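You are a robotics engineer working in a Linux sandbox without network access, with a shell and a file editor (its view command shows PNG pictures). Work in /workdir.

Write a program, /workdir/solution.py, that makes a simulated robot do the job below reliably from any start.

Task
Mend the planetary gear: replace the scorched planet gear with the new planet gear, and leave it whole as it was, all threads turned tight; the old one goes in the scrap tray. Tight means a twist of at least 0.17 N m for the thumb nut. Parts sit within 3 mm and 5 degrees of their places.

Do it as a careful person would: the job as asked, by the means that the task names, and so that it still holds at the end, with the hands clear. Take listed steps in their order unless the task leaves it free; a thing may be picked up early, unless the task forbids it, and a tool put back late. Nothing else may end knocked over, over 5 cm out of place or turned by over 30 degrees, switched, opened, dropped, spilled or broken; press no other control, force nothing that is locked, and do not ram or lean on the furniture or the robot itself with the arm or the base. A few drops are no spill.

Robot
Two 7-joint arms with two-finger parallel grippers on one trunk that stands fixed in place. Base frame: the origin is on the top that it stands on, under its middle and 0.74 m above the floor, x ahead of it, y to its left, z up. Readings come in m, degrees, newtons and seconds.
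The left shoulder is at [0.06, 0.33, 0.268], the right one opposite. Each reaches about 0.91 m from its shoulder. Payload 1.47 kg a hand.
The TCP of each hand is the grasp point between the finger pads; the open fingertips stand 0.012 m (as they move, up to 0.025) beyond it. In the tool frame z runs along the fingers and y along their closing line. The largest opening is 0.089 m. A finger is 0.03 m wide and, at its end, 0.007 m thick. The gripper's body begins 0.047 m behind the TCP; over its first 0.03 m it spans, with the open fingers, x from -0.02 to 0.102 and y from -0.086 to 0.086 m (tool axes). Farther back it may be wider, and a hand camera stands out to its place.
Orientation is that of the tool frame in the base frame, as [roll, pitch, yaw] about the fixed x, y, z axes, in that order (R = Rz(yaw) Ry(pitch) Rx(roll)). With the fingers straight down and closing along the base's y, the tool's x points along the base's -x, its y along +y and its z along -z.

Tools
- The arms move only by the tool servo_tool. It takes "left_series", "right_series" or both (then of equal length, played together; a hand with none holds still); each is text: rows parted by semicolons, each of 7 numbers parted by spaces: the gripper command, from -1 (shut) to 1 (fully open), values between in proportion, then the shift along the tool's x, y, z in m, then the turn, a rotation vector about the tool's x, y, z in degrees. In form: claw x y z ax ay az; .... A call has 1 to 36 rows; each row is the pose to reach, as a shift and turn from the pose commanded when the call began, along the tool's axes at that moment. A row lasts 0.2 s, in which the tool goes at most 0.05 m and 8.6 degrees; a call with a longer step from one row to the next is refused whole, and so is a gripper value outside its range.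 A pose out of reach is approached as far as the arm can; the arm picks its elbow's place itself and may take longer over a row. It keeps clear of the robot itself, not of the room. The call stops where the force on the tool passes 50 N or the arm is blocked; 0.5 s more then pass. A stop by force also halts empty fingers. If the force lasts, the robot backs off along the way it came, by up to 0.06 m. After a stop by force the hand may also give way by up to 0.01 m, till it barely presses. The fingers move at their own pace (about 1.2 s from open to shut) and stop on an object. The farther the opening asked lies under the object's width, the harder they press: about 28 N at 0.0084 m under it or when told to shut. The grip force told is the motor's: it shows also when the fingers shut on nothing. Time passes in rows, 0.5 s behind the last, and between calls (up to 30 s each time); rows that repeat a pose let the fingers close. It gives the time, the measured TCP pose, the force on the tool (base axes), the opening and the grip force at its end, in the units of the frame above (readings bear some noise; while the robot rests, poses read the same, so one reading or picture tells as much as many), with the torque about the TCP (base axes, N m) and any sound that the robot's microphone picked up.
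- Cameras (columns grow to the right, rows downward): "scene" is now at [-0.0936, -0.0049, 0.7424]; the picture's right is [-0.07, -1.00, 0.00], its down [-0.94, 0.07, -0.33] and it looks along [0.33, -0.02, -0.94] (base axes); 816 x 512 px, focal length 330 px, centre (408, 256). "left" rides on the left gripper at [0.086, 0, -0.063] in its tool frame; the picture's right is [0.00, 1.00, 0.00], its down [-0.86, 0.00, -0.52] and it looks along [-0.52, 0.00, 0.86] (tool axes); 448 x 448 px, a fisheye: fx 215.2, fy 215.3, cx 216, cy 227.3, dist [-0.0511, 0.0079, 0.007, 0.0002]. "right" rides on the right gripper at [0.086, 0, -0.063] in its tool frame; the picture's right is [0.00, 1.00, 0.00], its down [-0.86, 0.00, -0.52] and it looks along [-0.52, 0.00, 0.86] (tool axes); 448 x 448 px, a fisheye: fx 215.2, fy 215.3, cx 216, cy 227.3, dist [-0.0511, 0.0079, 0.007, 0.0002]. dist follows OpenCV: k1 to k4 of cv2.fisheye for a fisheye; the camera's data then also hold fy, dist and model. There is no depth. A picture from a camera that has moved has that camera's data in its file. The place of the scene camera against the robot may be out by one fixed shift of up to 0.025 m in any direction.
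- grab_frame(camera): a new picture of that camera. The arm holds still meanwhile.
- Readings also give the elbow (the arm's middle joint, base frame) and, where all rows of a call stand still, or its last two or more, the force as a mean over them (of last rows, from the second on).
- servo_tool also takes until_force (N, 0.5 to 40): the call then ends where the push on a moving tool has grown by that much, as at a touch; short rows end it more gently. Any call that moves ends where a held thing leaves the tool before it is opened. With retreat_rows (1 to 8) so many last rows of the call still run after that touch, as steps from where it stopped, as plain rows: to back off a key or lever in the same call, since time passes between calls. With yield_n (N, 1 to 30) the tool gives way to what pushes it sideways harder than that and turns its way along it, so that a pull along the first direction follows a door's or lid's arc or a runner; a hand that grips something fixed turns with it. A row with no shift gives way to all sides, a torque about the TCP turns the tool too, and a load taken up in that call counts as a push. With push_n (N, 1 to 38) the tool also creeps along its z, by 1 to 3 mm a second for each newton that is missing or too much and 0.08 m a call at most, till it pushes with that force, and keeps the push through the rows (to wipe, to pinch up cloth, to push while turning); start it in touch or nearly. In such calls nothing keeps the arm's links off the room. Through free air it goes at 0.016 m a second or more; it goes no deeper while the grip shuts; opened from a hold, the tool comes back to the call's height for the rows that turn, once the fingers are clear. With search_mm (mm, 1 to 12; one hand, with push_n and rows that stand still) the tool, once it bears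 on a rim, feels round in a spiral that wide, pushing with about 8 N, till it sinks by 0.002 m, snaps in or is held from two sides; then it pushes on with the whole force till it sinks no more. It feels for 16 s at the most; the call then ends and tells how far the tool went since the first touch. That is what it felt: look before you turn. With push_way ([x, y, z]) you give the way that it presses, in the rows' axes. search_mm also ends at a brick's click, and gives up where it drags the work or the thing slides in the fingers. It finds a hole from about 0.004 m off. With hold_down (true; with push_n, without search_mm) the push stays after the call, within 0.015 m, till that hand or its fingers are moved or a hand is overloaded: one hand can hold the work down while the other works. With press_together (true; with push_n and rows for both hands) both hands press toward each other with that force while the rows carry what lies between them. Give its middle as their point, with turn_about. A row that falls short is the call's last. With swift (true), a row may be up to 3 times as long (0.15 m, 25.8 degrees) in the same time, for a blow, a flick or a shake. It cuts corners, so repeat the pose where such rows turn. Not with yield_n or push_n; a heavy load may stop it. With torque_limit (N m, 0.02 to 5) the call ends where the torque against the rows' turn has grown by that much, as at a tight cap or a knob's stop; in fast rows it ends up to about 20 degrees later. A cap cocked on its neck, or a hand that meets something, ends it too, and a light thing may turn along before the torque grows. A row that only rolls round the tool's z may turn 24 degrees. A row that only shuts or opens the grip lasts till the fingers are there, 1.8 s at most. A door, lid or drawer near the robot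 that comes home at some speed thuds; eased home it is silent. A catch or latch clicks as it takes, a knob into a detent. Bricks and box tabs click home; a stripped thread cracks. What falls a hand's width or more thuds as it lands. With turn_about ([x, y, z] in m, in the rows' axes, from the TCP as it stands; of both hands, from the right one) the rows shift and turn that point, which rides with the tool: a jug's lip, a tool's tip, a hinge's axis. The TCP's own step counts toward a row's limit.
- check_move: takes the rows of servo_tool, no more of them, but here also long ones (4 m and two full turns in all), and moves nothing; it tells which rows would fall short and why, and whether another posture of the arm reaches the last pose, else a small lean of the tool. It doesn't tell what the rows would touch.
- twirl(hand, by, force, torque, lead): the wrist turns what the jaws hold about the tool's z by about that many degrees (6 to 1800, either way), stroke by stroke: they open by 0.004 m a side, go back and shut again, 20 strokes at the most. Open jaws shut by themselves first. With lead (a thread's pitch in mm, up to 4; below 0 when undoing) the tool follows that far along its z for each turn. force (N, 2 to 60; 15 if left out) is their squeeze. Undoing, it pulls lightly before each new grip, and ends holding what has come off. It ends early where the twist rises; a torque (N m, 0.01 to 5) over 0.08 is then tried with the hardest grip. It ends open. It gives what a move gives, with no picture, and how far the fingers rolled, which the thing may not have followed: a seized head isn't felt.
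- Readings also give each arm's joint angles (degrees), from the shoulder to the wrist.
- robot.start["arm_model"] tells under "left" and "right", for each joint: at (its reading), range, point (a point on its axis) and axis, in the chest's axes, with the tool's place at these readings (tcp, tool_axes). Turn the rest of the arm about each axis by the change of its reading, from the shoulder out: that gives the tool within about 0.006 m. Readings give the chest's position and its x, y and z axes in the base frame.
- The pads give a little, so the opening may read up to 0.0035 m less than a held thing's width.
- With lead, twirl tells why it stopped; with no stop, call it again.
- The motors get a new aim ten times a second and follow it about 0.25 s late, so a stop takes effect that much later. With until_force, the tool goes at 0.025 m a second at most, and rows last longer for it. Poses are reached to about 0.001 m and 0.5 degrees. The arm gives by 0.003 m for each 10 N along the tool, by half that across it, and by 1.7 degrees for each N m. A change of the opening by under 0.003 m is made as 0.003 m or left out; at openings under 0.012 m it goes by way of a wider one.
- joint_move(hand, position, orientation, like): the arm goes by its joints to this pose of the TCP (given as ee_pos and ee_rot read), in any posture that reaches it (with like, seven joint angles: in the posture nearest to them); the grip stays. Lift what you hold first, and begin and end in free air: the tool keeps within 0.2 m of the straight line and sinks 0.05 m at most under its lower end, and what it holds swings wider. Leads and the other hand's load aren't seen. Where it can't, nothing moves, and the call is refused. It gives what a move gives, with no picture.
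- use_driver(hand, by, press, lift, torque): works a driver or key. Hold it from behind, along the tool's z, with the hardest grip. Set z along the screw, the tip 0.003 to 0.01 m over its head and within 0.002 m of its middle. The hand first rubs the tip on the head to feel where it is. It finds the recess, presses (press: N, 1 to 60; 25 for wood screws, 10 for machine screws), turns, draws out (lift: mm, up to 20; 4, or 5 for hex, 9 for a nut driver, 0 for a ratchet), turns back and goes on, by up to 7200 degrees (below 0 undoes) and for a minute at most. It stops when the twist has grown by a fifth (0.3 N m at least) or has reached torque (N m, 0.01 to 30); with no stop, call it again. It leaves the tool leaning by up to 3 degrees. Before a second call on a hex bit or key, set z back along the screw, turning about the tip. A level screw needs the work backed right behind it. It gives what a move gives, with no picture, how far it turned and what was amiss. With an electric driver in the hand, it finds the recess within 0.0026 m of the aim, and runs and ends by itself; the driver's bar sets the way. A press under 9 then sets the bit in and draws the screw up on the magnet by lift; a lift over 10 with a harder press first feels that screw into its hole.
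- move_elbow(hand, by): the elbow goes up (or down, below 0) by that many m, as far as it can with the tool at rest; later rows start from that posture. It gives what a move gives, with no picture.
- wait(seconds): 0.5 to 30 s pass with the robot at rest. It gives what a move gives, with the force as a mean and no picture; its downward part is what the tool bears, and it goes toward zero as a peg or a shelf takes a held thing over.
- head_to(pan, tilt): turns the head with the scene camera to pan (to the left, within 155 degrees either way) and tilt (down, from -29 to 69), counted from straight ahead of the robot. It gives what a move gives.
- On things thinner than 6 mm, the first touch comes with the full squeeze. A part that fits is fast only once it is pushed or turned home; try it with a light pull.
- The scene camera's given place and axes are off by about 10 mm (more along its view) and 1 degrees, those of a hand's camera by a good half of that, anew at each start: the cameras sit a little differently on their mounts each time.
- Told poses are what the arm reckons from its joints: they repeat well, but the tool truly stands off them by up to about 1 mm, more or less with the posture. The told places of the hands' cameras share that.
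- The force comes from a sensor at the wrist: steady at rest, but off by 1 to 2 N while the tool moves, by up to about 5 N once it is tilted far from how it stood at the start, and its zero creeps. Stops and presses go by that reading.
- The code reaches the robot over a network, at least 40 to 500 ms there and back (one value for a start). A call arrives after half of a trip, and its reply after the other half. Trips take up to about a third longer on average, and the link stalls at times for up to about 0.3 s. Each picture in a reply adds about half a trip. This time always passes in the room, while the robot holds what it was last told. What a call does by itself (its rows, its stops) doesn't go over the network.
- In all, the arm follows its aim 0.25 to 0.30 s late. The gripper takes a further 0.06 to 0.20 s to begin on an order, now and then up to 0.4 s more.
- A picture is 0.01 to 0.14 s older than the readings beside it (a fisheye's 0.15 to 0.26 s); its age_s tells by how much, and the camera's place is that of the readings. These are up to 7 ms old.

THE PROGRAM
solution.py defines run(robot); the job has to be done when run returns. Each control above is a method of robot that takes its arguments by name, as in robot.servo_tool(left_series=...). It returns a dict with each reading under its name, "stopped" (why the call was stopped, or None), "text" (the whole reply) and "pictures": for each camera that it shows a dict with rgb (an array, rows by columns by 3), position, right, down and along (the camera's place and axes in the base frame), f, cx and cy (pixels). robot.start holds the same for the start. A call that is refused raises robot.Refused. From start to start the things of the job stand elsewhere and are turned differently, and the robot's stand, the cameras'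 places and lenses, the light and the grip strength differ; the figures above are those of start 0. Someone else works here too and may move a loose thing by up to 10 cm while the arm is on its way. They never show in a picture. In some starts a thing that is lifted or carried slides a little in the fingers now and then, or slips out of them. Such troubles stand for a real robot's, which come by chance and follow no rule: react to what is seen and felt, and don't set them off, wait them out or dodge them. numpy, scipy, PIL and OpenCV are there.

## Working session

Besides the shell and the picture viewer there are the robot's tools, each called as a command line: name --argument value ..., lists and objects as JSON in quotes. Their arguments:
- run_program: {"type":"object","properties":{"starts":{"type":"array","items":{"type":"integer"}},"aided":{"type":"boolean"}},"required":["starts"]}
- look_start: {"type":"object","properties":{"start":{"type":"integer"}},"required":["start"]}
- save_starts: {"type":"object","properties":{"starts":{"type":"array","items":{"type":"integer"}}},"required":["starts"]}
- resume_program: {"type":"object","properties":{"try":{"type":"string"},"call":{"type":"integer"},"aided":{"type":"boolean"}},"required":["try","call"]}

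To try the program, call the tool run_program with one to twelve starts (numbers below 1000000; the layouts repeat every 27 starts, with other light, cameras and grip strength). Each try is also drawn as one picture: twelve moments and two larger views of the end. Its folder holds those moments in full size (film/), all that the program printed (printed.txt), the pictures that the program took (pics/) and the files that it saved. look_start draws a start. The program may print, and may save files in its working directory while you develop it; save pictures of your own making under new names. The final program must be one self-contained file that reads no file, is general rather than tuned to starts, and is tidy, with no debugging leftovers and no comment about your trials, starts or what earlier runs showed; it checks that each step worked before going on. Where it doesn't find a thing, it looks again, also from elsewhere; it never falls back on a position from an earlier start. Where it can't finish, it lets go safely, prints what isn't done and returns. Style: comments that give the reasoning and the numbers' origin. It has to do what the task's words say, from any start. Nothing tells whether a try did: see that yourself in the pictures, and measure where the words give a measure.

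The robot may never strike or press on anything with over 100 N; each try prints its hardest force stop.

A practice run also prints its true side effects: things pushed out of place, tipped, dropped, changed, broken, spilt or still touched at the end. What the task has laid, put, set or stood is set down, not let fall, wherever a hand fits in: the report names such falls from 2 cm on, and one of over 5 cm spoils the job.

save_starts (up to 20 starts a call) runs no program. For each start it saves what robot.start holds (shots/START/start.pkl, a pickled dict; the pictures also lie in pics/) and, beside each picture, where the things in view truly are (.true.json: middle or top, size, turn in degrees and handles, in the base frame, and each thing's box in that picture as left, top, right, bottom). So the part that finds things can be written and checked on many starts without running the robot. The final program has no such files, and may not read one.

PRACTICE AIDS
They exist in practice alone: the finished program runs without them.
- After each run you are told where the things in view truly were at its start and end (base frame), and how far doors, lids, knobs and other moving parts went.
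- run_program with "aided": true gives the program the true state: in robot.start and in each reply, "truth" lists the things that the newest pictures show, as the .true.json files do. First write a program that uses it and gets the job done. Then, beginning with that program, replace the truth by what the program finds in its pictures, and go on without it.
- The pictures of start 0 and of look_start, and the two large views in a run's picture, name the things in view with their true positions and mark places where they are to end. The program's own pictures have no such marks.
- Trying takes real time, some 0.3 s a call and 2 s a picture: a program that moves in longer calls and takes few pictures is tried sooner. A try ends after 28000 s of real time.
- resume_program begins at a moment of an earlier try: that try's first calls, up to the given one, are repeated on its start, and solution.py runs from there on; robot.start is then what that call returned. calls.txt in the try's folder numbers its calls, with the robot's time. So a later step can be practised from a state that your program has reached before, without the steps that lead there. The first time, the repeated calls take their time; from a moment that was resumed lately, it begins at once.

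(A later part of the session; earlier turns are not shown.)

```bash
cd /workdir && cat src/a_head.py src/c_arm.py
```

```text
"""Replace the scorched planet of a planetary gear.

The hand wheel, the three thumb nuts and the carrier come off and are stood on the mat, the
scorched planet goes into the scrap tray, and the new planet and the rest go on in reverse order.
The fits leave about 0.5 mm of play while the hand camera sits up to 10 mm off its told place, so
the camera is first calibrated on the ring gear. Every loose part is looked for afresh before it
is gripped, and every fit is checked by the height at which the part comes to rest.

Lengths are in m and angles in degrees, in the base frame. The top of the bench is z = 0.
"""
import contextlib
import functools
import itertools
import math
from dataclasses import dataclass, field, replace

import cv2
import numpy as np
from scipy import ndimage
from scipy.optimize import least_squares
from scipy.spatial.transform import Rotation


@dataclass(frozen=True, eq=False)
class Kind:
    """The measures of one kind of part, as calibrated pictures and the fingers give them.

    Heights count from its foot.
    """
    name: str
    colour: str     # the mask of View.masks that shows it
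    height: float   # of its top face
    waist: float    # height of its widest outline
    radius: float   # of that outline
    bore: float     # radius of the hole in its top face, 0 where there is none
    width: float    # across the place where the fingers take it
    hang: float     # TCP height for the grip: the fingertips end 0.025 below, clear of what is wider
    opening: float  # of the fingers on their way down round it
    seat: float     # height of its foot in the assembled gear
    stack: tuple    # its round pieces: radius, bottom and top of each


WHEEL = Kind('hand wheel', 'red', 0.027, 0.022, 0.0195, 0, 0.039, 0.035, 0.055, 0.064,
             ((0.010, 0, 0.015), (0.0195, 0.015, 0.027)))
NUT = Kind('thumb nut', 'black', 0.022, 0.016, 0.0115, 0.0029, 0.0227, 0.0325, 0.032, 0.045,
           ((0.0063, 0, 0.010), (0.0114, 0.010, 0.022)))
CARRIER = Kind('carrier', 'steel', 0.020, 0.005, 0.055, 0.0062, 0.030, 0.033, 0.040, 0.039,
               ((0.015, 0.005, 0.020),))
NEW = Kind('new planet', 'white', 0.024, 0.011, 0.023, 0.0069, 0.0238, 0.0422, 0.034, 0.014,
           ((0.0235, 0, 0.012), (0.012, 0.012, 0.024)))
OLD = replace(NEW, name='scorched planet', colour='brown')

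# The gear has module 2.5 mm, with 18 teeth on sun and planets and so 54 on the ring.
# Its other measures, and the tray's, are read off calibrated pictures too.
TEETH, RING_TEETH = 18, 54
STUD_RADIUS = 0.045        # the pitch radii of sun and planet together
RING_PITCH_RADIUS = 0.0675
RING_RADIUS = 0.0792       # the outer edge of its blue top face, as pictures show it
RING_TOP = 0.030
TOOTH_TOP = 0.012          # above a planet's foot
ARM_HALF = 0.010           # half the width of a carrier's arm
PLATE_HALF, PLATE_TOP = 0.09, 0.013
STUD_TOP = 0.0535
SHAFT_TOP = 0.076
LEAD = 0.001               # M6, right-handed
TRAY_HALF = np.array([0.060, 0.0475])
TRAY_RIM, TRAY_FLOOR = 0.024, 0.004
LEAFLET_HALF, LEAFLET_TOP = 0.21, 0.265  # an A3 sheet across, on a stand
LEAFLET_SLOPE = 1.75       # it leans back by 30 degrees

TRAVEL = 0.125             # TCP height at which the fingertips clear the whole gear by 9 mm
HEADROOM = 0.010           # under a load, which may slide down by 6 mm in the fingers
UPRIGHTS = np.array([(0.06, -0.33), (0, 0), (0.06, 0.33)])  # right arm's base, camera mast, left arm's base
MIDDLE = (0.2, 0)          # in front of the mast, where nothing overhangs the bench
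GIVE = 0.0003              # of the arm along the tool for each newton, by the robot's data
SHUT, WIDE = 0.0, 0.089    # the fingers' range
# Steps for a pose, which is x, y, z, yaw, pitch and lean.
UP = np.array([0, 0, 1., 0, 0, 0])
TURN = np.array([0, 0, 0, 1., 0, 0])


class Trouble(Exception):
    """A step did not work out."""


class OutOfReach(Trouble):
    """The arm at work can't get there; the other one may."""


class Astray(Trouble):
    """The part is not where it should be: it has left the fingers, or fallen over."""


class Lost(Exception):
    """The part is not to be found; trying again is of no use."""


def wrap(angle, period=360):
    return (angle + period / 2) % period - period / 2


def unit(angle):
    angle = np.radians(angle)
    return np.stack([np.cos(angle), np.sin(angle)], -1)


def azimuth(vector):
    return math.degrees(math.atan2(vector[1], vector[0]))


def turned(xy, angle):
    c, s = unit(angle)
    return xy @ np.array([[c, s], [-s, c]])


def length(vector):
    return np.linalg.norm(vector, axis=-1)


def grid(centre, half, step):
    """The points of a square patch, as an array of rows by columns by 2."""
    ticks = np.arange(-round(half / step), round(half / step) + 1) * step
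    return np.stack(np.meshgrid(centre[0] + ticks, centre[1] + ticks, indexing='ij'), -1)


def pose(xy, z, yaw, pitch=0, lean=0):
    """A tool pose. With no pitch and lean the fingers point down; yaw is the camera's side."""
    return np.array([xy[0], xy[1], z, yaw, pitch, lean], float)


FINGERS_DOWN = np.diag([1., -1, -1])


def tool_axes(at):
    return FINGERS_DOWN @ Rotation.from_euler('ZYX', at[3:] * [-1, 1, 1], degrees=True).as_matrix()


# ---------------------------------------------------------------------------------- moving

def line(start, goal, step=0.04, turn=8.0):
    """Poses from start to goal, within the servo's 0.05 m and 8.6 degrees a row."""
    way = goal - start
    count = max(1, math.ceil(length(way[:3]) / step), math.ceil(length(way[3:]) / turn))
    return [start + way * k / count for k in range(1, count + 1)]


def apart(a, b):
    """Whether two poses differ by far more than the servo's own 1 mm and 0.5 degrees."""
    return length(a[:3] - b[:3]) > 0.005 or length(a[3:] - b[3:]) > 3


def through(stops, step=0.04):
    return [at for a, b in zip(stops, stops[1:]) if not np.allclose(a, b) for at in line(a, b, step)]


def roll(start, by):
    """Poses of a pure roll, which may go 24 degrees a row."""
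    return line(start, start + TURN * by, turn=23.9)


class Arm:
    """One arm. Rows count from the pose last commanded, so that pose is kept in `aim`."""

    def __init__(self, robot, hand):
        self.robot, self.hand = robot, hand
        self.side = 1 if hand == 'left' else -1
        self.base = UPRIGHTS[1 + self.side]
        self.reply = robot.start
        self.opening = WIDE
        self.mount, self.mat, self.centre = np.zeros(6), None, None
        self.aim, self.samples = self.pose(), 1
        self.lens = (robot.start['pictures'][hand]['position'] - self.aim[:3]) @ tool_axes(self.aim)

    def read(self, name):
        return np.array(self.reply[f'{self.hand}_{name}'], float)

    def pose(self):
        place = self.read('ee_pos')
        axes = Rotation.from_euler('xyz', self.read('ee_rot'), degrees=True).as_matrix()
        yaw, pitch, lean = Rotation.from_matrix(FINGERS_DOWN @ axes).as_euler('ZYX', degrees=True) * [-1, 1, 1]
        # The wrist joint tells in which full turn the yaw lies.
        about = azimuth(place[:2] - self.base) + self.side * self.read('joint angles')[6]
        return np.array([*place, about + wrap(yaw - about), pitch, lean])

    def series(self, rows):
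        axes, texts, turn = tool_axes(self.aim), [], np.zeros(3)
        for opening, at in rows:
            short = Rotation.from_matrix(axes.T @ tool_axes(at)).as_rotvec(degrees=True)
            # Past half a turn the shortest rotation flips over, which would read as a swing right round.
            turn = short * (1 - 360 / length(short)) if length(short - turn) > 180 else short
            numbers = (2 * opening / WIDE - 1, *((at[:3] - self.aim[:3]) @ axes), *turn)
            texts.append(' '.join(f'{n:.5f}' for n in numbers))
        return {f'{self.hand}_series': '; '.join(texts)}

    def play(self, rows, **options):
        """Run (opening, pose) rows; returns why they were stopped, if they were."""
        self.reply = self.robot.servo_tool(**self.series(rows), **options)
        self.opening, goal = rows[-1]
        stopped, at, force = self.reply['stopped'], self.pose(), self.read('ft_force')
        if 'push_n' in options:
            # A push leaves the aim below the tool by the arm's give.
            self.aim = goal + UP * (at[2] - GIVE * force[2] - goal[2])
        elif stopped and options:
            # A touch leaves the aim on the rows' line, as far along as the tool got.
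            self.aim = np.where(abs(goal - self.aim) > 1e-5, at, goal)
        elif stopped or apart(at, goal):
            self.aim, self.samples = at, 1
        else:
            self.aim = goal.copy()
            # Friction leaves each pose up to 0.6 mm off its aim, to either side, so the
            # unloaded poses' running mean is the best guess of what the servo is aiming at.
            if length(force) < 1.5:
                self.samples = min(self.samples + 1, 8)
                self.aim += (at - goal) / self.samples
        self.check_grip()
        return stopped

    def check_grip(self):
        """Fingers are only ever shut on a part, and the narrowest is 0.0227 wide."""
        if self.opening == SHUT and (self.read('finger_gap') < 0.016 or 'left the tool' in str(self.reply['stopped'])):
            raise Astray('the fingers are empty')

    def follow(self, path, opening=None):
        """Go through free air; a move may fall short without a word, so its end is checked."""
        opening = self.opening if opening is None else opening
        for first in range(0, len(path), 20):
            rows = [(opening, at) for at in path[first:first + 20]]
            if stopped := self.play(rows):
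                raise Trouble(stopped)
            if apart(self.pose(), rows[-1][1]):
                raise OutOfReach('the arm fell short of its aim')

    def go(self, goal, step=0.04, opening=None):
        self.follow(line(self.aim, goal, step), opening)

    def rise(self, z, step=0.04):
        self.go(self.aim + UP * (z - self.aim[2]), step)

    def lift(self, z):
        """Take the empty hand up to z. Under a shoulder it edges away from there, towards the open middle."""
        for _ in range(8):
            with contextlib.suppress(OutOfReach):
                return self.rise(max(z, self.aim[2]), 0.03)
            note('EDGE', self.aim)
            xy = self.aim[:2]
            aside = xy + 0.012 * (unit(azimuth(MIDDLE - xy)) + unit(azimuth(min(xy - UPRIGHTS, key=length))))
            self.play([(self.opening, pose(aside, *self.aim[2:]))], until_force=5)

    def fingers(self, opening):
        self.play([(opening, self.aim)])
        return float(self.read('finger_gap'))

    def touch(self, z, force, step=0.003):
        """Go straight down or up until `force` is against it, to z at most; returns the height reached."""
        path = line(self.aim, self.aim + UP * (z - self.aim[2]), step)
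        if not self.play([(self.opening, at) for at in path], until_force=force) and apart(self.pose(), path[-1]):
            raise OutOfReach('the arm fell short of its aim')
        return self.pose()[2]

    def lower(self, z):
        """Go straight down through what should be free air, ready to stop at a touch."""
        if self.aim[2] > z and self.touch(z, 5, 0.005) > z + 0.002:
            raise Trouble('the hand met something on its way down')

    def holds_fast(self):
        """Try what is in the fingers with a light pull. The pads take up some 3 mm before it is felt."""
        aim = self.aim.copy()
        for lift in (0.002, 0.0035, 0.005, 0.0065, 0.008):
            self.play([(SHUT, aim + UP * lift)] * 3)
            if self.read('ft_force')[2] < -4.5:
                note('fast at', lift, self.read('ft_force')[2])
                self.play([(SHUT, aim)])
                return True
        return False

    def settle(self, goal):
        """Come down onto goal to 0.25 mm. Friction swallows small moves, but its error repeats."""
        aim = goal.copy()
        for _ in range(4):
            self.follow(line(self.aim, aim + UP * 0.008, 0.02) + line(aim + UP * 0.008, aim, 0.004) + [aim])
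            miss = goal[:2] - self.pose()[:2]
            if length(miss) < 0.00025:
                break
            aim = self.aim.copy()
            aim[:2] += 0.8 * miss

    def verdict(self, path, opening):
        rows = [(opening, at) for at in path[::-(len(path) // 36 + 1)][::-1]]
        return self.robot.check_move(**self.series(rows))['text']

    def can(self, path):
        return 'every row is in reach' in self.verdict(path, self.opening)

    def route(self, goal, opening, floor, step):
        """A way that keeps above floor(poses) and ends over goal, from where goal can be reached.

        Near the robot's own body the tool may have to turn last, first, or up over the gear.
        Rather than climb over the leaflet's corner, it bends its way towards the robot.
        """
        start, hub, ways = self.aim, [*self.centre, TRAVEL], []
        for via in ([], [np.r_[goal[:3], start[3:]]], [np.r_[start[:3], goal[3:]]],
                    [np.r_[hub, start[3:]], np.r_[hub, goal[3:]]], [(start + goal) / 2 - [0.06, 0, 0, 0, 0, 0]]):
            across = np.array([start, *through([start, *via, goal], step)])
            across[:, 2] = np.maximum(across[:, 2], ndimage.maximum_filter1d(floor(across), 3))
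            ways.append(across)
        for across in sorted(ways, key=lambda across: round(max(across[:, 2].max(), TRAVEL + 0.02), 2)):
            path = through([start, *across])
            verdict = self.verdict(path + line(across[-1], goal), opening)
            if 'every row is in reach' in verdict:
                return path
            if 'no clear posture' in verdict:
                break
        return None

    def yaws(self, xy, step=22.5):
        """The yaws that the wrist allows there: 165 degrees to either side of the arm's heading."""
        heading = azimuth(xy[:2] - self.base)
        return [yaw for yaw in np.arange(-270, 271, step) if abs(yaw - heading) < 161]

    def swing(self, goal):
        """Go by the joints, high above the bench, into the plain elbow-up posture."""
        heading = azimuth(goal[:2] - self.base)
        # The robot's search for a way is a matter of chance, so a refusal is not final.
        for _ in range(4):
            with contextlib.suppress(self.robot.Refused):
                self.reply = self.robot.joint_move(
                    hand=self.hand, position=goal[:3].tolist(), orientation=[180, 0, float(wrap(goal[3]))],
                    like=[-self.side * heading, -25, 0, 115, 0, 80, self.side * (goal[3] - heading)])
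                if length(self.pose()[:3] - goal[:3]) < 0.01:
                    self.aim, self.samples = goal.copy(), 4
                    return
        self.aim = self.pose()
        raise Trouble(f'the {self.hand} arm did not swing round')

    def tangled(self):
        """An awkward reach lets the elbow sink from its usual 0.5, or flips the wrist; joints then meet their ends."""
        twist, bend = self.read('joint angles')[4:6]
        return self.read('elbow')[2] < 0.4 or abs(twist) > 90 or bend < 0

    def lift_clear(self):
        """Joint moves may sink by 0.05 m, and even then the fingers must pass over the leaflet."""
        if self.aim[2] < LEAFLET_TOP + 0.085:
            self.lift(LEAFLET_TOP + 0.105)

    def stand_by(self):
        """Out to the arm's own side, clear of the bench and of the scene camera's view."""
        self.lift_clear()
        self.swing(pose(self.base + 0.58 * unit(75 * self.side), 0.38, -75 * self.side))

    def look(self):
        """A picture at rest: it is up to 0.26 s old, and the arm creeps for 0.5 s after a move."""
        self.reply = self.robot.wait(seconds=0.6)
        self.check_grip()
        at, half = self.pose(), self.read('finger_gap') / 2
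        picture = self.robot.grab_frame(camera=self.hand)['pictures'][self.hand]
        # The told camera place and the told tool pose disagree by 1 mm; it is the tool that is moved.
        view = View(dict(picture, position=at[:3] + tool_axes(at) @ self.lens), self.mount, self.mat)
        for side in (-1, 1):
            finger = [(x, side * y, z) for x in (-0.02, 0.02) for z, spread in ((0.027, 0.012), (-0.04, 0.05))
                      for y in (half - 0.002, half + spread)]
            view.hide(at[:3] + np.array(finger) @ tool_axes(at).T)
        view.clear[310:] = False  # rows that the gripper's knuckles and body fill
        return view


class Bench:
    """Where the mat is free, on a grid of 4 mm, and where the gear, the tray and the leaflet stand."""
    STEP = 0.004

    def __init__(self, centre, tray, views, scene, shift):
        self.centre, self.tray = centre, tray
        self.xy = grid(centre, 0.48, self.STEP)
        self.free = np.zeros(self.xy.shape[:2], bool)
        for view in views:
            self.add(view)
        # The gear's square plate is turned so that the least mat shows where it would be.
        squares = [abs(turned(self.xy - centre, -turn)).max(-1) - PLATE_HALF for turn in range(90)]
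        turn = np.argmin([(0.008 - square[self.free]).clip(0).sum() for square in squares])
        self.corners = centre + math.sqrt(2) * PLATE_HALF * unit(turn + np.arange(45, 360, 90))
        self.off_plate = squares[turn]
        self.add(scene, shift)
        self.leaflet = self.fit_leaflet()

    def fit_leaflet(self):
        """The heights of the leaflet's stand: a wedge with sheer ends, and open ground before and beside its foot."""
        def across(xy, turn):
            return xy @ unit(turn), abs(xy @ unit(turn + 90)) - LEAFLET_HALF

        ground, patch = self.free | (self.off_plate < self.STEP), grid((0, 0), 0.26, self.STEP)
        # The front and the two ends score 1 each, so any other corner of the mat stays at 2.
        best, heights = 2.1, np.zeros(ground.shape)
        for turn in range(0, 360, 3):
            depth, aside = across(patch, turn)
            front, under = (aside < 0) & (abs(depth + 0.01) < 0.01), (aside < 0) & (abs(depth - 0.05) < 0.05)
            ends = (abs(aside - 0.025) < 0.025) & (abs(depth - 0.015) < 0.015)
            score = correlate(ground, front / front.sum() + 2 * ends / ends.sum() - 12 * under / under.sum())
            if score.max() > best:
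                best = score.max()
                depth, aside = across(self.xy - self.xy.reshape(-1, 2)[score.argmax()], turn)
                # The fit is good to some 5 mm at the foot and 20 mm at the ends; the stand is 0.2 deep.
                heights = (LEAFLET_SLOPE * (depth + 0.005)).clip(0, LEAFLET_TOP) * (aside < 0.02) * (depth < 0.22)
        note('margin', 'leaflet', best)
        return heights

    def add(self, view, shift=0.0):
        """Things can hide mat from a camera but never feign it, so mat seen once is free."""
        self.free |= ndimage.binary_opening(view.masks(self.xy + shift, 0)['mat'])

    def renew(self, view, near):
        """Take over what a fresh picture shows near the hand."""
        masks = view.masks(self.xy, 0)
        fresh = masks['seen'] & (length(self.xy - near) < 0.11)
        self.free[fresh] = ~ndimage.binary_opening(~masks['mat'])[fresh]

    def mark(self, xy, radius, free):
        self.free[(length(self.xy - xy) < radius) & (self.off_plate > 0)] = free

    def lookup(self, values, xy):
        cells = np.round((xy[..., :2] - self.xy[0, 0]) / self.STEP).astype(int).clip(0, len(values) - 1)
        return values[cells[..., 0], cells[..., 1]]

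    def heights(self, posts=()):
        """How high things may stand, given (place, radius, top) posts for those that are known.

        What is unknown may be a little higher than it is wide, so it rises by 1.4 for each 1 from its edge.
        """
        by_tray = (length(self.xy - self.tray) < length(TRAY_HALF) + 0.015) & (self.off_plate > 0)
        unknown = ~(self.free | by_tray | (self.off_plate < 0.015))
        height = np.where(self.free, 0, (1.4 * self.STEP * ndimage.distance_transform_edt(unknown)).clip(PLATE_TOP))
        height[by_tray & ~self.free] = TRAY_RIM
        for place, radius, top in [(self.centre, RING_RADIUS, RING_TOP), *posts]:
            height[(length(self.xy - place) < radius) & (height < top)] = top
        return np.maximum(height, self.leaflet)

    def clashes(self, poses, points, heights):
        """For each pose, how deep the tool's points would lie in things at the most."""
        points = np.array([at[:3] + points @ tool_axes(at).T for at in poses])
        there = self.lookup(heights, points)
        return np.where(there > 0, there - points[..., 2], -1).max(1)


def fingertip(opening):
    """How far the tips stand beyond the TCP: they swing on an arc, from 0.025 nearly shut to 0.012 wide open."""
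    return 0.025 - 0.013 * ((opening - 0.008) / (WIDE - 0.008)) ** 2


def hand_points(opening):
    """The outside of the fingers and of the gripper's body, in the tool's frame."""
    tip = fingertip(opening)
    fingers = [(x, side * (opening / 2 + out), z) for x in (-0.015, 0, 0.015) for side in (-1, 1)
               for out, z in ((0.001, tip), (0.008, tip), (0.022, 0.01), (0.035, -0.005))]
    # The body's profile, from the wrist over its back and face to the camera's housing.
    profile = np.array([(-0.06, -0.25), (-0.055, -0.125), (-0.025, -0.065), (-0.025, -0.047), (0.11, -0.047),
                        (0.125, -0.095)])
    body = [(x, y, z) for a, b in zip(profile, profile[1:]) for y in np.linspace(-0.09, 0.09, 13)
            for x, z in np.linspace(a, b, 1 + math.ceil(length(b - a) / 0.015))]
    return np.array(fingers + body)
```

```bash
cd /workdir && sed -n 1,470p src/d_job.py
```

```text
# ---------------------------------------------------------------------------------- the job

@dataclass
class Part:
    kind: Kind
    stud: float = None        # azimuth of its stud; None for the parts on the sun's shaft
    place: np.ndarray = None  # where it was last known to be loose; None while it is in the gear
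    turn: float = 0.0         # azimuth of a tooth or arm; for the wheel, its turn since it came off
    twist: float = 0.0        # in N m, to which a nut has been tightened
    astray: bool = False      # it is somewhere about `place`, and may lie anyhow
    rounds: int = 0           # how often it has been picked up askew since it last stood upright
    balks: list = field(default_factory=list)  # the tool's angles and the width of each grip that failed


@dataclass
class Hold:
    """How a part sits in the fingers."""
    part: Part
    hang: float          # its foot below the TCP
    offset: np.ndarray   # its middle from the TCP, in the axes of a tool at yaw 0
    turn: float          # its turn against the tool's yaw
    pitch: float = 0.0   # of the tool, for setting it down

    def tool_pose(self, xy, foot, yaw):
        return pose(xy - turned(self.offset, yaw), foot + self.hang, yaw, self.pitch)

    def points(self):
        """Points all over the part's top and underside, in the tool's frame."""
        kind = self.part.kind
        disc = [self.offset + radius * unit(angle) for radius in np.linspace(0, kind.radius, 5)
                for angle in range(0, 360, 15)]
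        points = [(*xy, z - self.hang) for xy in disc for z in (0, kind.height)]
        return np.array(points) @ tool_axes(pose((0, 0), 0, 0, self.pitch))


def best_grip(part, middle, axes, piece, yaw, pitch):
    """Cost, tool pose and hold for taking a part that lies anyhow by one of its round pieces, or None.

    The fingers close level and across the part's axis, so that the hand rights it by changing its
    pitch, as far as the bench allows; what tilt is left takes another round.
    """
    kind, axis, (radius, bottom, top) = part.kind, axes[:, 2], piece
    skew = abs(axis[:2] @ unit(yaw + 90))
    if skew > 0.2:
        return None
    upright = wrap(pitch + azimuth([axis[2], axis[:2] @ unit(yaw)]))
    tool = tool_axes(pose((0, 0), 0, yaw, pitch))
    ends = {end: tool_axes(pose((0, 0), 0, 0, end)) for end in np.clip(upright, END_PITCHES, PITCHES[-1])}
    # In the tool's axes, from the piece's middle: the part's middle, its body, and the piece's axis.
    centre = (kind.height - bottom - top) / 2 * axis @ tool
    body = centre + np.linspace(solid(kind), np.roll(solid(kind), 9, 1), 5).reshape(-1, 3) @ axes.T @ tool
    spine = np.linspace(-0.5, 0.5, 9)[:, None] * (top - bottom) * axis @ tool
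    hand, tip, ways = hand_points(2 * radius), fingertip(2 * radius), []
    for x, z, end in itertools.product((0, -0.008, 0.008), tip - np.array([0.01, 0.007, 0.004, 0.002, -0.001]), ends):
        spot = np.array([x, 0, z])
        at = np.r_[middle - tool @ (spot + centre), yaw, pitch, 0]
        # The pads must bear on 6 mm of the piece, and nothing wider may come between the fingers.
        reach = tip - 0.004 * abs(math.sin(math.radians(upright)))
        held = (top - bottom) * np.mean((abs(x + spine[:, 0]) < 0.012) & (z + spine[:, 2] < reach))
        wider = (abs(body[:, 1]) > radius + 0.004) & (abs(x + body[:, 0]) < 0.016) & (z + body[:, 2] < tip + 0.001)
        if held > 0.006 and not wider.any() and at[2] + (hand @ tool[2]).min() > 0.002:
            hang = -((spot + body) @ ends[end][2]).min()
            drop = max(-(hand @ ends[end][2]).min() - hang, 0)
            # In m of crowding: 10 degrees of tilt left count as 2 mm, and so does a drop of 3 mm at the end.
            cost = (2e-4 * abs(upright - end) + 0.7 * drop + 0.4 * max(0.011 - held, 0) + 0.1 * (abs(x) + z - tip)
                    + 3e-5 * (abs(pitch) + abs(end)) + 0.005 * skew + 1e-5 * abs(yaw)
                    + sum(0.01 if length(wrap(at[3:] - angles)) < 20 else 0.003
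                          for angles, width in part.balks if width == 2 * radius))
            # A nut topples from 24 degrees on, and falls back as it lay unless it is turned by over 60.
            cost += 0.01 * (kind is NUT and abs(upright - end) > 20 and abs(end - pitch) < 65)
            offset = (ends[end] @ (spot + centre))[:2] * [1, 0]
            ways.append((cost, at, Hold(part, hang + drop, offset, part.turn - yaw, end)))
    return min(ways, key=lambda way: way[0], default=None)


# Beyond these pitches the hand's body would reach lower than its fingers.
PITCHES = (-25, -12, 0, 12, 25, 38, 50, 60)
# Setting down, a part that hangs low leaves room for more. An upturned planet needs that,
# as it falls back onto its hub unless it is turned by over 80 degrees at one go.
END_PITCHES = (-25, -42)
# How much wider than a fallen part the fingers open: its place is known to 3 mm.
CLEARANCE = 0.011
# Where to try next when a part bears on a rim: rings of 0.7 and 1.4 mm round the aim.
PROBES = [np.zeros(2)] * 2 + [0.0007 * ring * unit(60 * k / ring) for ring in (1, 2) for k in range(6 * ring)]
# Degrees of one stroke on a nut: six rows of pure roll.
STROKE = 143
# At each step. Righting a nut that lies on its head alone takes five.
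ATTEMPTS = 20


class Job:
    def __init__(self, robot):
        self.robot = robot
        self.arms = [Arm(robot, 'left'), Arm(robot, 'right')]
        self.arm = self.bench = self.hold = None
        self.mesh = None  # how the gears stood at first, as the turn of the scorched planet
        self.falls_in = 0  # how often that planet has been found fallen into the tray
        self.wheel, self.carrier, self.old, self.new = Part(WHEEL), Part(CARRIER), Part(OLD), Part(NEW)
        self.nuts = [Part(NUT) for _ in range(3)]
        self.parts = [self.wheel, *self.nuts, self.carrier, self.old, self.new]

    # ------------------------------------------------------------ getting to know the bench

    def survey(self):
        """Find the gear and what belongs to it; failing that, from another side and with the other hand."""
        for attempt, (pan, tilt) in enumerate(((0, 69), (0, 50), (40, 60), (-40, 60))):
            try:
                for arm in self.arms:
                    arm.stand_by()
                self.robot.head_to(pan=pan, tilt=tilt)
                self.robot.wait(seconds=0.5)
                return self.take_stock(View(self.robot.grab_frame(camera='scene')['pictures']['scene']), attempt % 2)
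            except Trouble as trouble:
                note('MISHAP survey', repr(trouble))
                mishap = trouble
        raise mishap

    def take_stock(self, scene, swap_arms):
        """Place things roughly by the scene camera, then finely by a hand's."""
        # The patch searched is all that both arms can reach in front of the robot.
        ring = find_ring(scene, np.array([0.25, 0]), 0.4)
        if ring is None:
            raise Trouble('the planetary gear is not to be seen')
        centre = ring[0]
        scene.learn_mat(centre)
        spares, tray = find_shapes(scene, NEW, centre, 0.45), find_tray(scene, centre, 0.45)
        # An arm can't work close to its own base, so the one across from the spare gear begins.
        far_side = spares[0] if spares else tray[0] if tray else centre
        self.bring_in(self.arms[int(far_side[1] > centre[1]) ^ swap_arms], centre)
        views = self.calibrate(centre)

        # The scene camera is out by up to 0.035 m; the ring shows by how much.
        shift = centre - self.arm.centre
        # What that camera has missed is searched for later, beginning over the gear.
        self.new.place = spares[0] - shift if spares else self.arm.centre
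        self.bench = Bench(self.arm.centre, tray[0] - shift if tray else self.arm.centre, views, scene, shift)
        for nut, stud in zip(self.nuts, find_studs(views, self.arm.centre)):
            nut.stud = stud
        self.old.stud = self.new.stud = self.carrier.turn = self.nuts[0].stud
        self.mesh = meshing_turn(views[0], self.arm.centre, self.old.stud)

    def bring_in(self, arm, centre):
        """Put an arm to work over the gear, at a height from which its camera takes in the mat round it."""
        if self.arm not in (None, arm):
            self.arm.stand_by()
        self.arm = arm
        arm.lift_clear()
        arm.swing(pose(centre + [0.05, 0], 0.36, 0))
        arm.go(pose(centre, 0.22, 0), opening=WIDE)

    def calibrate(self, centre):
        """Calibrate the hand camera on the ring gear; returns the views taken."""
        arm = self.arm
        views = [arm.look()]
        ring = find_ring(views[0], centre, 0.09)
        if ring is None:
            raise Trouble('the hand camera does not see the ring gear')
        # Rolls show where the tool's axis lies, shifts give the scale and the camera's own roll.
        for shift, z, yaw in (((0, 0), 0.135, 0), ((0, -0.04), 0.135, -65), ((0.04, 0), 0.135, -65),
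                              ((0, 0.04), 0.135, -65), ((0, 0.04), 0.135, 0), ((0, 0.04), 0.135, 65),
                              ((0.04, 0), 0.135, 65), ((0, -0.04), 0.135, 65), ((0, -0.04), 0.135, 0),
                              ((0, 0), 0.112, 0)):
            path = line(arm.aim, pose(ring[0] + shift, z, yaw))
            if arm.can(path):
                arm.follow(path)
                views.append(arm.look())
        arm.rise(TRAVEL)
        arm.mount, arm.centre = fit_mount([view.picture for view in views], ring[0])
        for view in views:
            view.place, view.axes = view.mounted(arm.mount)
        views[0].learn_mat(arm.centre)
        arm.mat = views[0].mat
        for view in views:
            view.mat = arm.mat
        return views

    def seat(self, part):
        return self.arm.centre + (0 if part.stud is None else STUD_RADIUS * unit(part.stud))

    def others(self, part):
        """Kind and middle of each other part whose place is known, the two sound planets included."""
        known = [(NEW, np.r_[self.seat(nut), NEW.seat + NEW.height / 2]) for nut in self.nuts[1:]]
        for other in self.parts:
            if other is not part and not other.astray:
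                xy, foot = (self.seat(other), other.kind.seat) if other.place is None else (other.place, 0)
                known.append((other.kind, np.r_[xy, foot + other.kind.height / 2]))
        return known

    def heights(self, part):
        """The bench's heights, with the shaft, the studs and all parts but this one."""
        posts = [(self.arm.centre, 0.008, SHAFT_TOP)] + [(self.seat(nut), 0.006, STUD_TOP) for nut in self.nuts]
        posts += [(middle[:2], radius + 0.001, middle[2] - kind.height / 2 + top)
                  for kind, middle in self.others(part) for radius, _, top in kind.stack]
        if self.carrier.place is None:
            posts += [(self.arm.centre + out * unit(nut.stud), ARM_HALF + 0.002, CARRIER.seat + CARRIER.waist)
                      for nut in self.nuts for out in (0.025, 0.035, STUD_RADIUS)]
        elif part is not self.carrier:
            posts.append((self.carrier.place, CARRIER.radius, CARRIER.waist))
        return self.bench.heights(posts)

    def room(self, part):
        """How far each place on the bench is from anything but this part."""
        return ndimage.distance_transform_edt(self.heights(part) == 0) * Bench.STEP

    # ------------------------------------------------------------ getting about

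    def floor(self, poses):
        """The TCP's least heights on its way. A load goes as low as it safely can, just over the
        ring and all that is higher, so that it has not far to fall if it slips."""
        points = hand_points(self.arm.read('finger_gap'))
        if self.hold is None:
            low = TRAVEL + 0.035 * self.carrier.astray  # a fallen carrier may stand on edge
        else:
            points = np.r_[points, self.hold.points()]
            heights = ndimage.maximum_filter(self.heights(self.hold.part).clip(RING_TOP), 5)
            low = np.minimum(poses[:, 2] + self.bench.clashes(poses, points, heights) + HEADROOM, TRAVEL + 0.02)
        # Only the leaflet stands higher than the gear.
        return np.maximum(low, poses[:, 2] + self.bench.clashes(poses, points, self.bench.leaflet) + 0.006)

    def approach(self, poses, opening=SHUT):
        """Go over the first of these poses that is in reach, and return that pose."""
        for at in poses:
            path = self.arm.route(at, opening, self.floor, 0.04 if self.hold is None else 0.015)
            if path is not None:
                self.arm.follow(path, opening)
                return at
        raise OutOfReach('the arm does not get there')

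    def crowding(self, poses, part, opening):
        """For each pose, how far the open hand may reach into things round the part, with 5 mm to spare.

        What comes within 4 and 12 mm of it sideways counts too, but less.
        """
        heights, points = self.heights(part), hand_points(opening)
        return sum(weight * (self.bench.clashes(poses, points, ndimage.maximum_filter(heights, size)) + 0.005).clip(0)
                   for size, weight in ((1, 0.7), (3, 0.2), (7, 0.1)))

    def ranked(self, poses, part, limit=np.inf):
        """The roomiest poses first, and among equals those with the least yaw."""
        crowding = self.crowding(poses, part, part.kind.opening)
        return [poses[k] for k in np.argsort(crowding + [abs(at[3]) * 1e-5 for at in poses]) if crowding[k] < limit]

    @staticmethod
    def like_yaws(turn, period):
        """The yaws within 120 degrees that differ from turn by whole periods, the least first."""
        return sorted((yaw for yaw in wrap(turn + np.arange(0, 360, period)) if abs(yaw) < 121), key=abs)

    # ------------------------------------------------------------ finding and taking

    def sight(self, view, part, within):
        """The part's middle and turn in this view. Other nuts and the plate's bolts are passed over."""
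        others = [p.place for p in self.parts if p is not part and p.kind is part.kind and p.place is not None]
        found = [(centre, turn) for centre, turn in find_loose(view, part.kind, part.place, within)
                 if all(length(centre - other) > 0.01 for other in others)
                 and self.bench.lookup(self.bench.off_plate, centre) > 0.004]
        return found[0] if found else None

    def search(self, find):
        """Look all round from above until find(view) gives something."""
        for z, shift in ((0.2, 0.05), (0.16, 0.11), (0.3, 0.05)):
            for yaw in (0, 45, 85, -45, -85):
                try:
                    self.approach([pose(self.arm.centre + shift * unit(yaw), z, yaw)], WIDE)
                except OutOfReach:
                    continue
                if found := find(self.arm.look()):
                    return found
        return None

    def stand_over(self, part):
        """Bring the open hand 0.04 m over a loose part and measure it there; returns the grip pose."""
        arm, kind, over = self.arm, part.kind, None
        for _ in range(8):
            if over is None:
                self.bench.mark(part.place, kind.radius + 0.003, True)
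                poses = [pose(part.place, kind.hang, yaw) for yaw in arm.yaws(part.place)]
                # Wheel and carrier are best taken so that the wrist can put them back turned as they were.
                home = {WHEEL: 0, CARRIER: self.old.stud}.get(kind)
                handy = [at for at in self.ranked(poses, part, 0.007)
                         if home is not None and abs(wrap(at[3] + home - part.turn)) < 80]
                over = self.approach(handy + self.ranked(poses, part), WIDE)
            view = arm.look()
            self.bench.renew(view, arm.aim[:2])
            found = self.sight(view, part, 0.13)
            if found is None:
                found, over = self.search(lambda view: self.sight(view, part, 0.35)), None
                if found is None:
                    raise Astray(f'the {kind.name} is not to be seen')
            if length(found[0] - part.place) > 0.012:
                note('moved', kind.name, part.place, found[0])
                self.bench.mark(part.place, kind.radius, True)
                over = None
            part.place = found[0]
            if kind is not WHEEL:
                # A picture tells the turn only up to a whole arm, or six teeth.
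                part.turn += wrap(found[1] - part.turn, 120)
            if over is not None:
                over = pose(part.place, kind.hang, over[3])
                if arm.aim[2] < over[2] + 0.045:
                    return over
                arm.go(pose(over, arm.aim[2], over[3]), opening=kind.opening + 0.02)
                arm.lower(over[2] + 0.04)
        raise Trouble(f'the {kind.name} does not stay in its place')

    def close_on(self, kind, width=None, slack=0.003):
        """Shut the fingers; returns the tool's pose, which may have crept by 1 mm before they touched."""
        gap = self.arm.fingers(SHUT)
        note('margin', 'gap', 1000 * (gap - (width or kind.width)), kind.name)
        if abs(gap - (width or kind.width)) > slack:
            raise Trouble(f'the fingers did not close on the {kind.name}')
        return self.arm.pose()

    def inspect(self, part, hang):
        """A view, and in it the middle of the part in the hand, from the TCP; None if its top is elsewhere."""
        view, at = self.arm.look(), self.arm.pose()
        top = find_top(view, part.kind, at[:2], at[2] - hang)
        return view, None if top is None else turned(top - at[:2], -at[3])

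    def pick_up(self, part):
        """Take a part that stands on the mat."""
        arm, kind = self.arm, part.kind
        over = self.stand_over(part)
        arm.go(pose(over, arm.aim[2], over[3]), opening=kind.opening)
        arm.lower(over[2])
        at = self.close_on(kind)
        # The fingers centre the part along their closing line.
        expected = turned(part.place - at[:2], -at[3]) * [1, 0]
        seen = self.inspect(part, at[2])[1]
        note('picked', kind.name, 'expected', expected, 'seen', seen)
        self.hold = Hold(part, at[2], expected if seen is None else seen, part.turn - at[3])
        self.bench.mark(part.place, kind.radius + 0.006, True)
        arm.rise(at[2] + 0.01, 0.005)

    def take_off(self, part):
        """Lift a part off its stud or shaft; after a slip it may be perched higher than its seat."""
        arm, kind, seat = self.arm, part.kind, self.seat(part)
        z = kind.seat + kind.hang
        if kind is NUT:
            yaws = [-STROKE / 2]
        elif kind in (OLD, NEW):
            # The fingers close along the ring, where there is room for them.
            yaws = self.like_yaws(part.stud, 180)
        else:
            yaws = self.like_yaws(part.turn, 120) if kind is CARRIER else [0]
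        at = self.approach([pose(seat, z, yaw) for yaw in yaws], kind.opening)
        if kind is NUT and not arm.can([at, *roll(at, STROKE)]):
            raise OutOfReach('the wrist has no room to turn the nut')
        arm.settle(at + UP * 0.02)
        if (landed := arm.touch(z, 4, 0.005)) > z + 0.002:
            arm.rise(landed + 0.003)
        at = self.close_on(kind)
        hang = min(at[2] - kind.seat, kind.hang + 0.001)
        seen = self.inspect(part, hang)[1]
        note('gripped', kind.name, 'expected', turned(seat - at[:2], -at[3]), 'seen', seen, 'above', at[2] - z)
        if kind is NUT:
            self.unscrew()
        part.place, part.astray = seat, False
        self.hold = Hold(part, hang, np.zeros(2) if seen is None else seen, part.turn - at[3])
        self.pull_free(hang + HEADROOM + (SHAFT_TOP if part.stud is None else STUD_TOP))

    def pull_free(self, z):
        """Lift the part, or leave it where it is if it resists. Only the wheel's push fit takes a firm pull."""
        part = self.hold.part
        if self.arm.touch(z, 32 if part.kind is WHEEL else 10, 0.004) < z - 0.003:
            self.hold, part.astray = None, True
            raise Trouble(f'the {part.kind.name} sticks')

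    def unscrew(self):
        """Turn the nut off, which takes some 16 strokes. After each, a pull of 3 mm tells if it is free."""
        arm = self.arm
        start, rows = arm.aim.copy(), []
        for stroke in range(24):
            begin = start + UP * LEAD * stroke * STROKE / 360
            end = begin + TURN * STROKE
            rows += [(SHUT, at) for at in [begin, *roll(begin, STROKE), end + UP * 0.003, end + UP * 0.003]]
            if stopped := arm.play(rows):
                raise Trouble(stopped)
            if arm.read('ft_force')[2] > -2.5 and not arm.holds_fast():
                note('unscrewed', stroke)
                return
            end = end + UP * LEAD * STROKE / 360
            rows = [(SHUT, end)] + [(NUT.opening, at) for at in [end, *roll(end, -STROKE)]]
        raise Trouble('a thumb nut does not come off')

    def stand_on_mat(self, part):
        """See that a part stands upright on the mat, wherever it is now."""
        if part.astray:
            self.retrieve(part)
        elif part.place is None:
            self.take_off(part)
        if self.hold is not None:
            self.park()

    # ------------------------------------------------------------ getting back what has gone astray

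    def look_round(self, near):
        """Views of a place from three sides; close to the robot's body, from further off."""
        arm, views = self.arm, []
        for yaw in (-80, 0, 80):
            with contextlib.suppress(OutOfReach):
                self.approach([pose(near + share * (arm.centre + [0.05, 0] - near), 0.135, yaw * swing)
                               for share in (0, 0.25, 0.5) for swing in (1, 0.6)], WIDE)
                views.append(arm.look())
                self.bench.renew(views[-1], near)
        for view in views:
            self.bench.add(view)
        return views

    def confirm(self, test, near):
        """Whether a view of a place passes the test: from where the hand is, or else from another side."""
        return test(self.arm.look()) or any(map(test, self.look_round(near)))

    def lie_in(self, views, part, near):
        """The part's middle and axes as these views show them, or None."""
        kind, bench, seat = part.kind, self.bench, self.seat(part)
        if kind is NUT and length(seat - near) < 0.05:
            # It may be perched on its stud, 5 mm up. Two views must show its bore and the face round that.
            tops = [(view, find_top(view, NUT, seat, NUT.seat + 0.005, 0.002)) for view in views]
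            if sum(top is not None and shows_face(view, top, NUT.seat + 0.005) for view, top in tops) > 1:
                return np.r_[seat, NUT.seat + NUT.height / 2], np.eye(3)
        # Things of a like colour say neither yes nor no, nor does what may hide a small nut.
        spin = Rotation.from_euler('z', self.carrier.turn, degrees=True).as_matrix()
        alike = [1.1 * solid(other) @ spin.T + middle for other, middle in self.others(part)
                 if kind in (other, NUT) or {other, kind} == {NEW, CARRIER}]
        alike += {NUT: [[drum(bench.corners, 0.002, 0, PLATE_TOP)]],
                  WHEEL: [[drum([bench.tray], length(TRAY_HALF), 0, TRAY_RIM)]]}.get(kind, [])
        for view, piece in itertools.product(views, itertools.chain(*alike)):
            view.hide(piece)
        barred = (bench.heights() > 0.05) | (bench.leaflet > 0) | (kind is NUT) & (bench.off_plate < 0.005)
        return find_lying(views, kind, near, lambda places: bench.lookup(barred, places),
                          lambda place: bench.lookup(bench.off_plate, place) > 0) if len(views) > 1 else None

    def locate(self, part):
        """Find a part however it lies: first where it was last, then all over the mat."""
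        last, tiles = part.place, grid(self.arm.centre, 0.3, 0.15).reshape(-1, 2)
        on_mat = self.bench.lookup(ndimage.uniform_filter(1. * self.bench.free, 37), tiles) > 0.15
        tiles = tiles[on_mat | (length(tiles - self.arm.centre) < 0.01)]
        for near in [last, *sorted(tiles, key=lambda tile: length(tile - last))]:
            lie = self.lie_in(self.look_round(near), part, near)
            if lie and length(lie[0][:2] - near) > 0.04:
                lie = self.lie_in(self.look_round(lie[0][:2]), part, lie[0][:2])
            if lie:
                part.place = lie[0][:2]
                return lie
        raise Lost(f'the {part.kind.name} is nowhere to be seen')

    def grips(self, part, middle, axes):
        """Ways to take a part that lies anyhow, the best first, as (pose, hold, width)."""
        ways = []
        for piece in part.kind.stack:
            width = 2 * piece[0]
            some = [way for yaw in self.arm.yaws(middle, 11.25) for pitch in PITCHES
                    if width > 0.02 and (way := best_grip(part, middle, axes, piece, yaw, pitch))]
            if some:
                crowding = self.crowding([at for _, at, _ in some], part, width + CLEARANCE)
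                # Past the 5 mm to spare the hand would bump into something, which no righting makes up for.
                crowding += 3 * (crowding - 0.005).clip(0)
                ways += [(cost + more, at, hold, width) for (cost, at, hold), more in zip(some, crowding)]
        return [way[1:] for way in sorted(ways, key=lambda way: way[0])]

    def retrieve(self, part):
        """Get hold of a part that has gone astray or is hard to get at."""
        arm, kind = self.arm, part.kind
        middle, axes = self.locate(part)
        note('FALLEN', kind.name, middle, axes[:, 2])
        if length(middle[:2] - self.seat(part)) < 0.012 and middle[2] < kind.seat + kind.height / 2 + 0.006:
            if kind is CARRIER:
                part.turn = azimuth(axes[:, 0])
            return self.take_off(part)
        self.bench.mark(middle[:2], kind.radius + 0.004, True)
```

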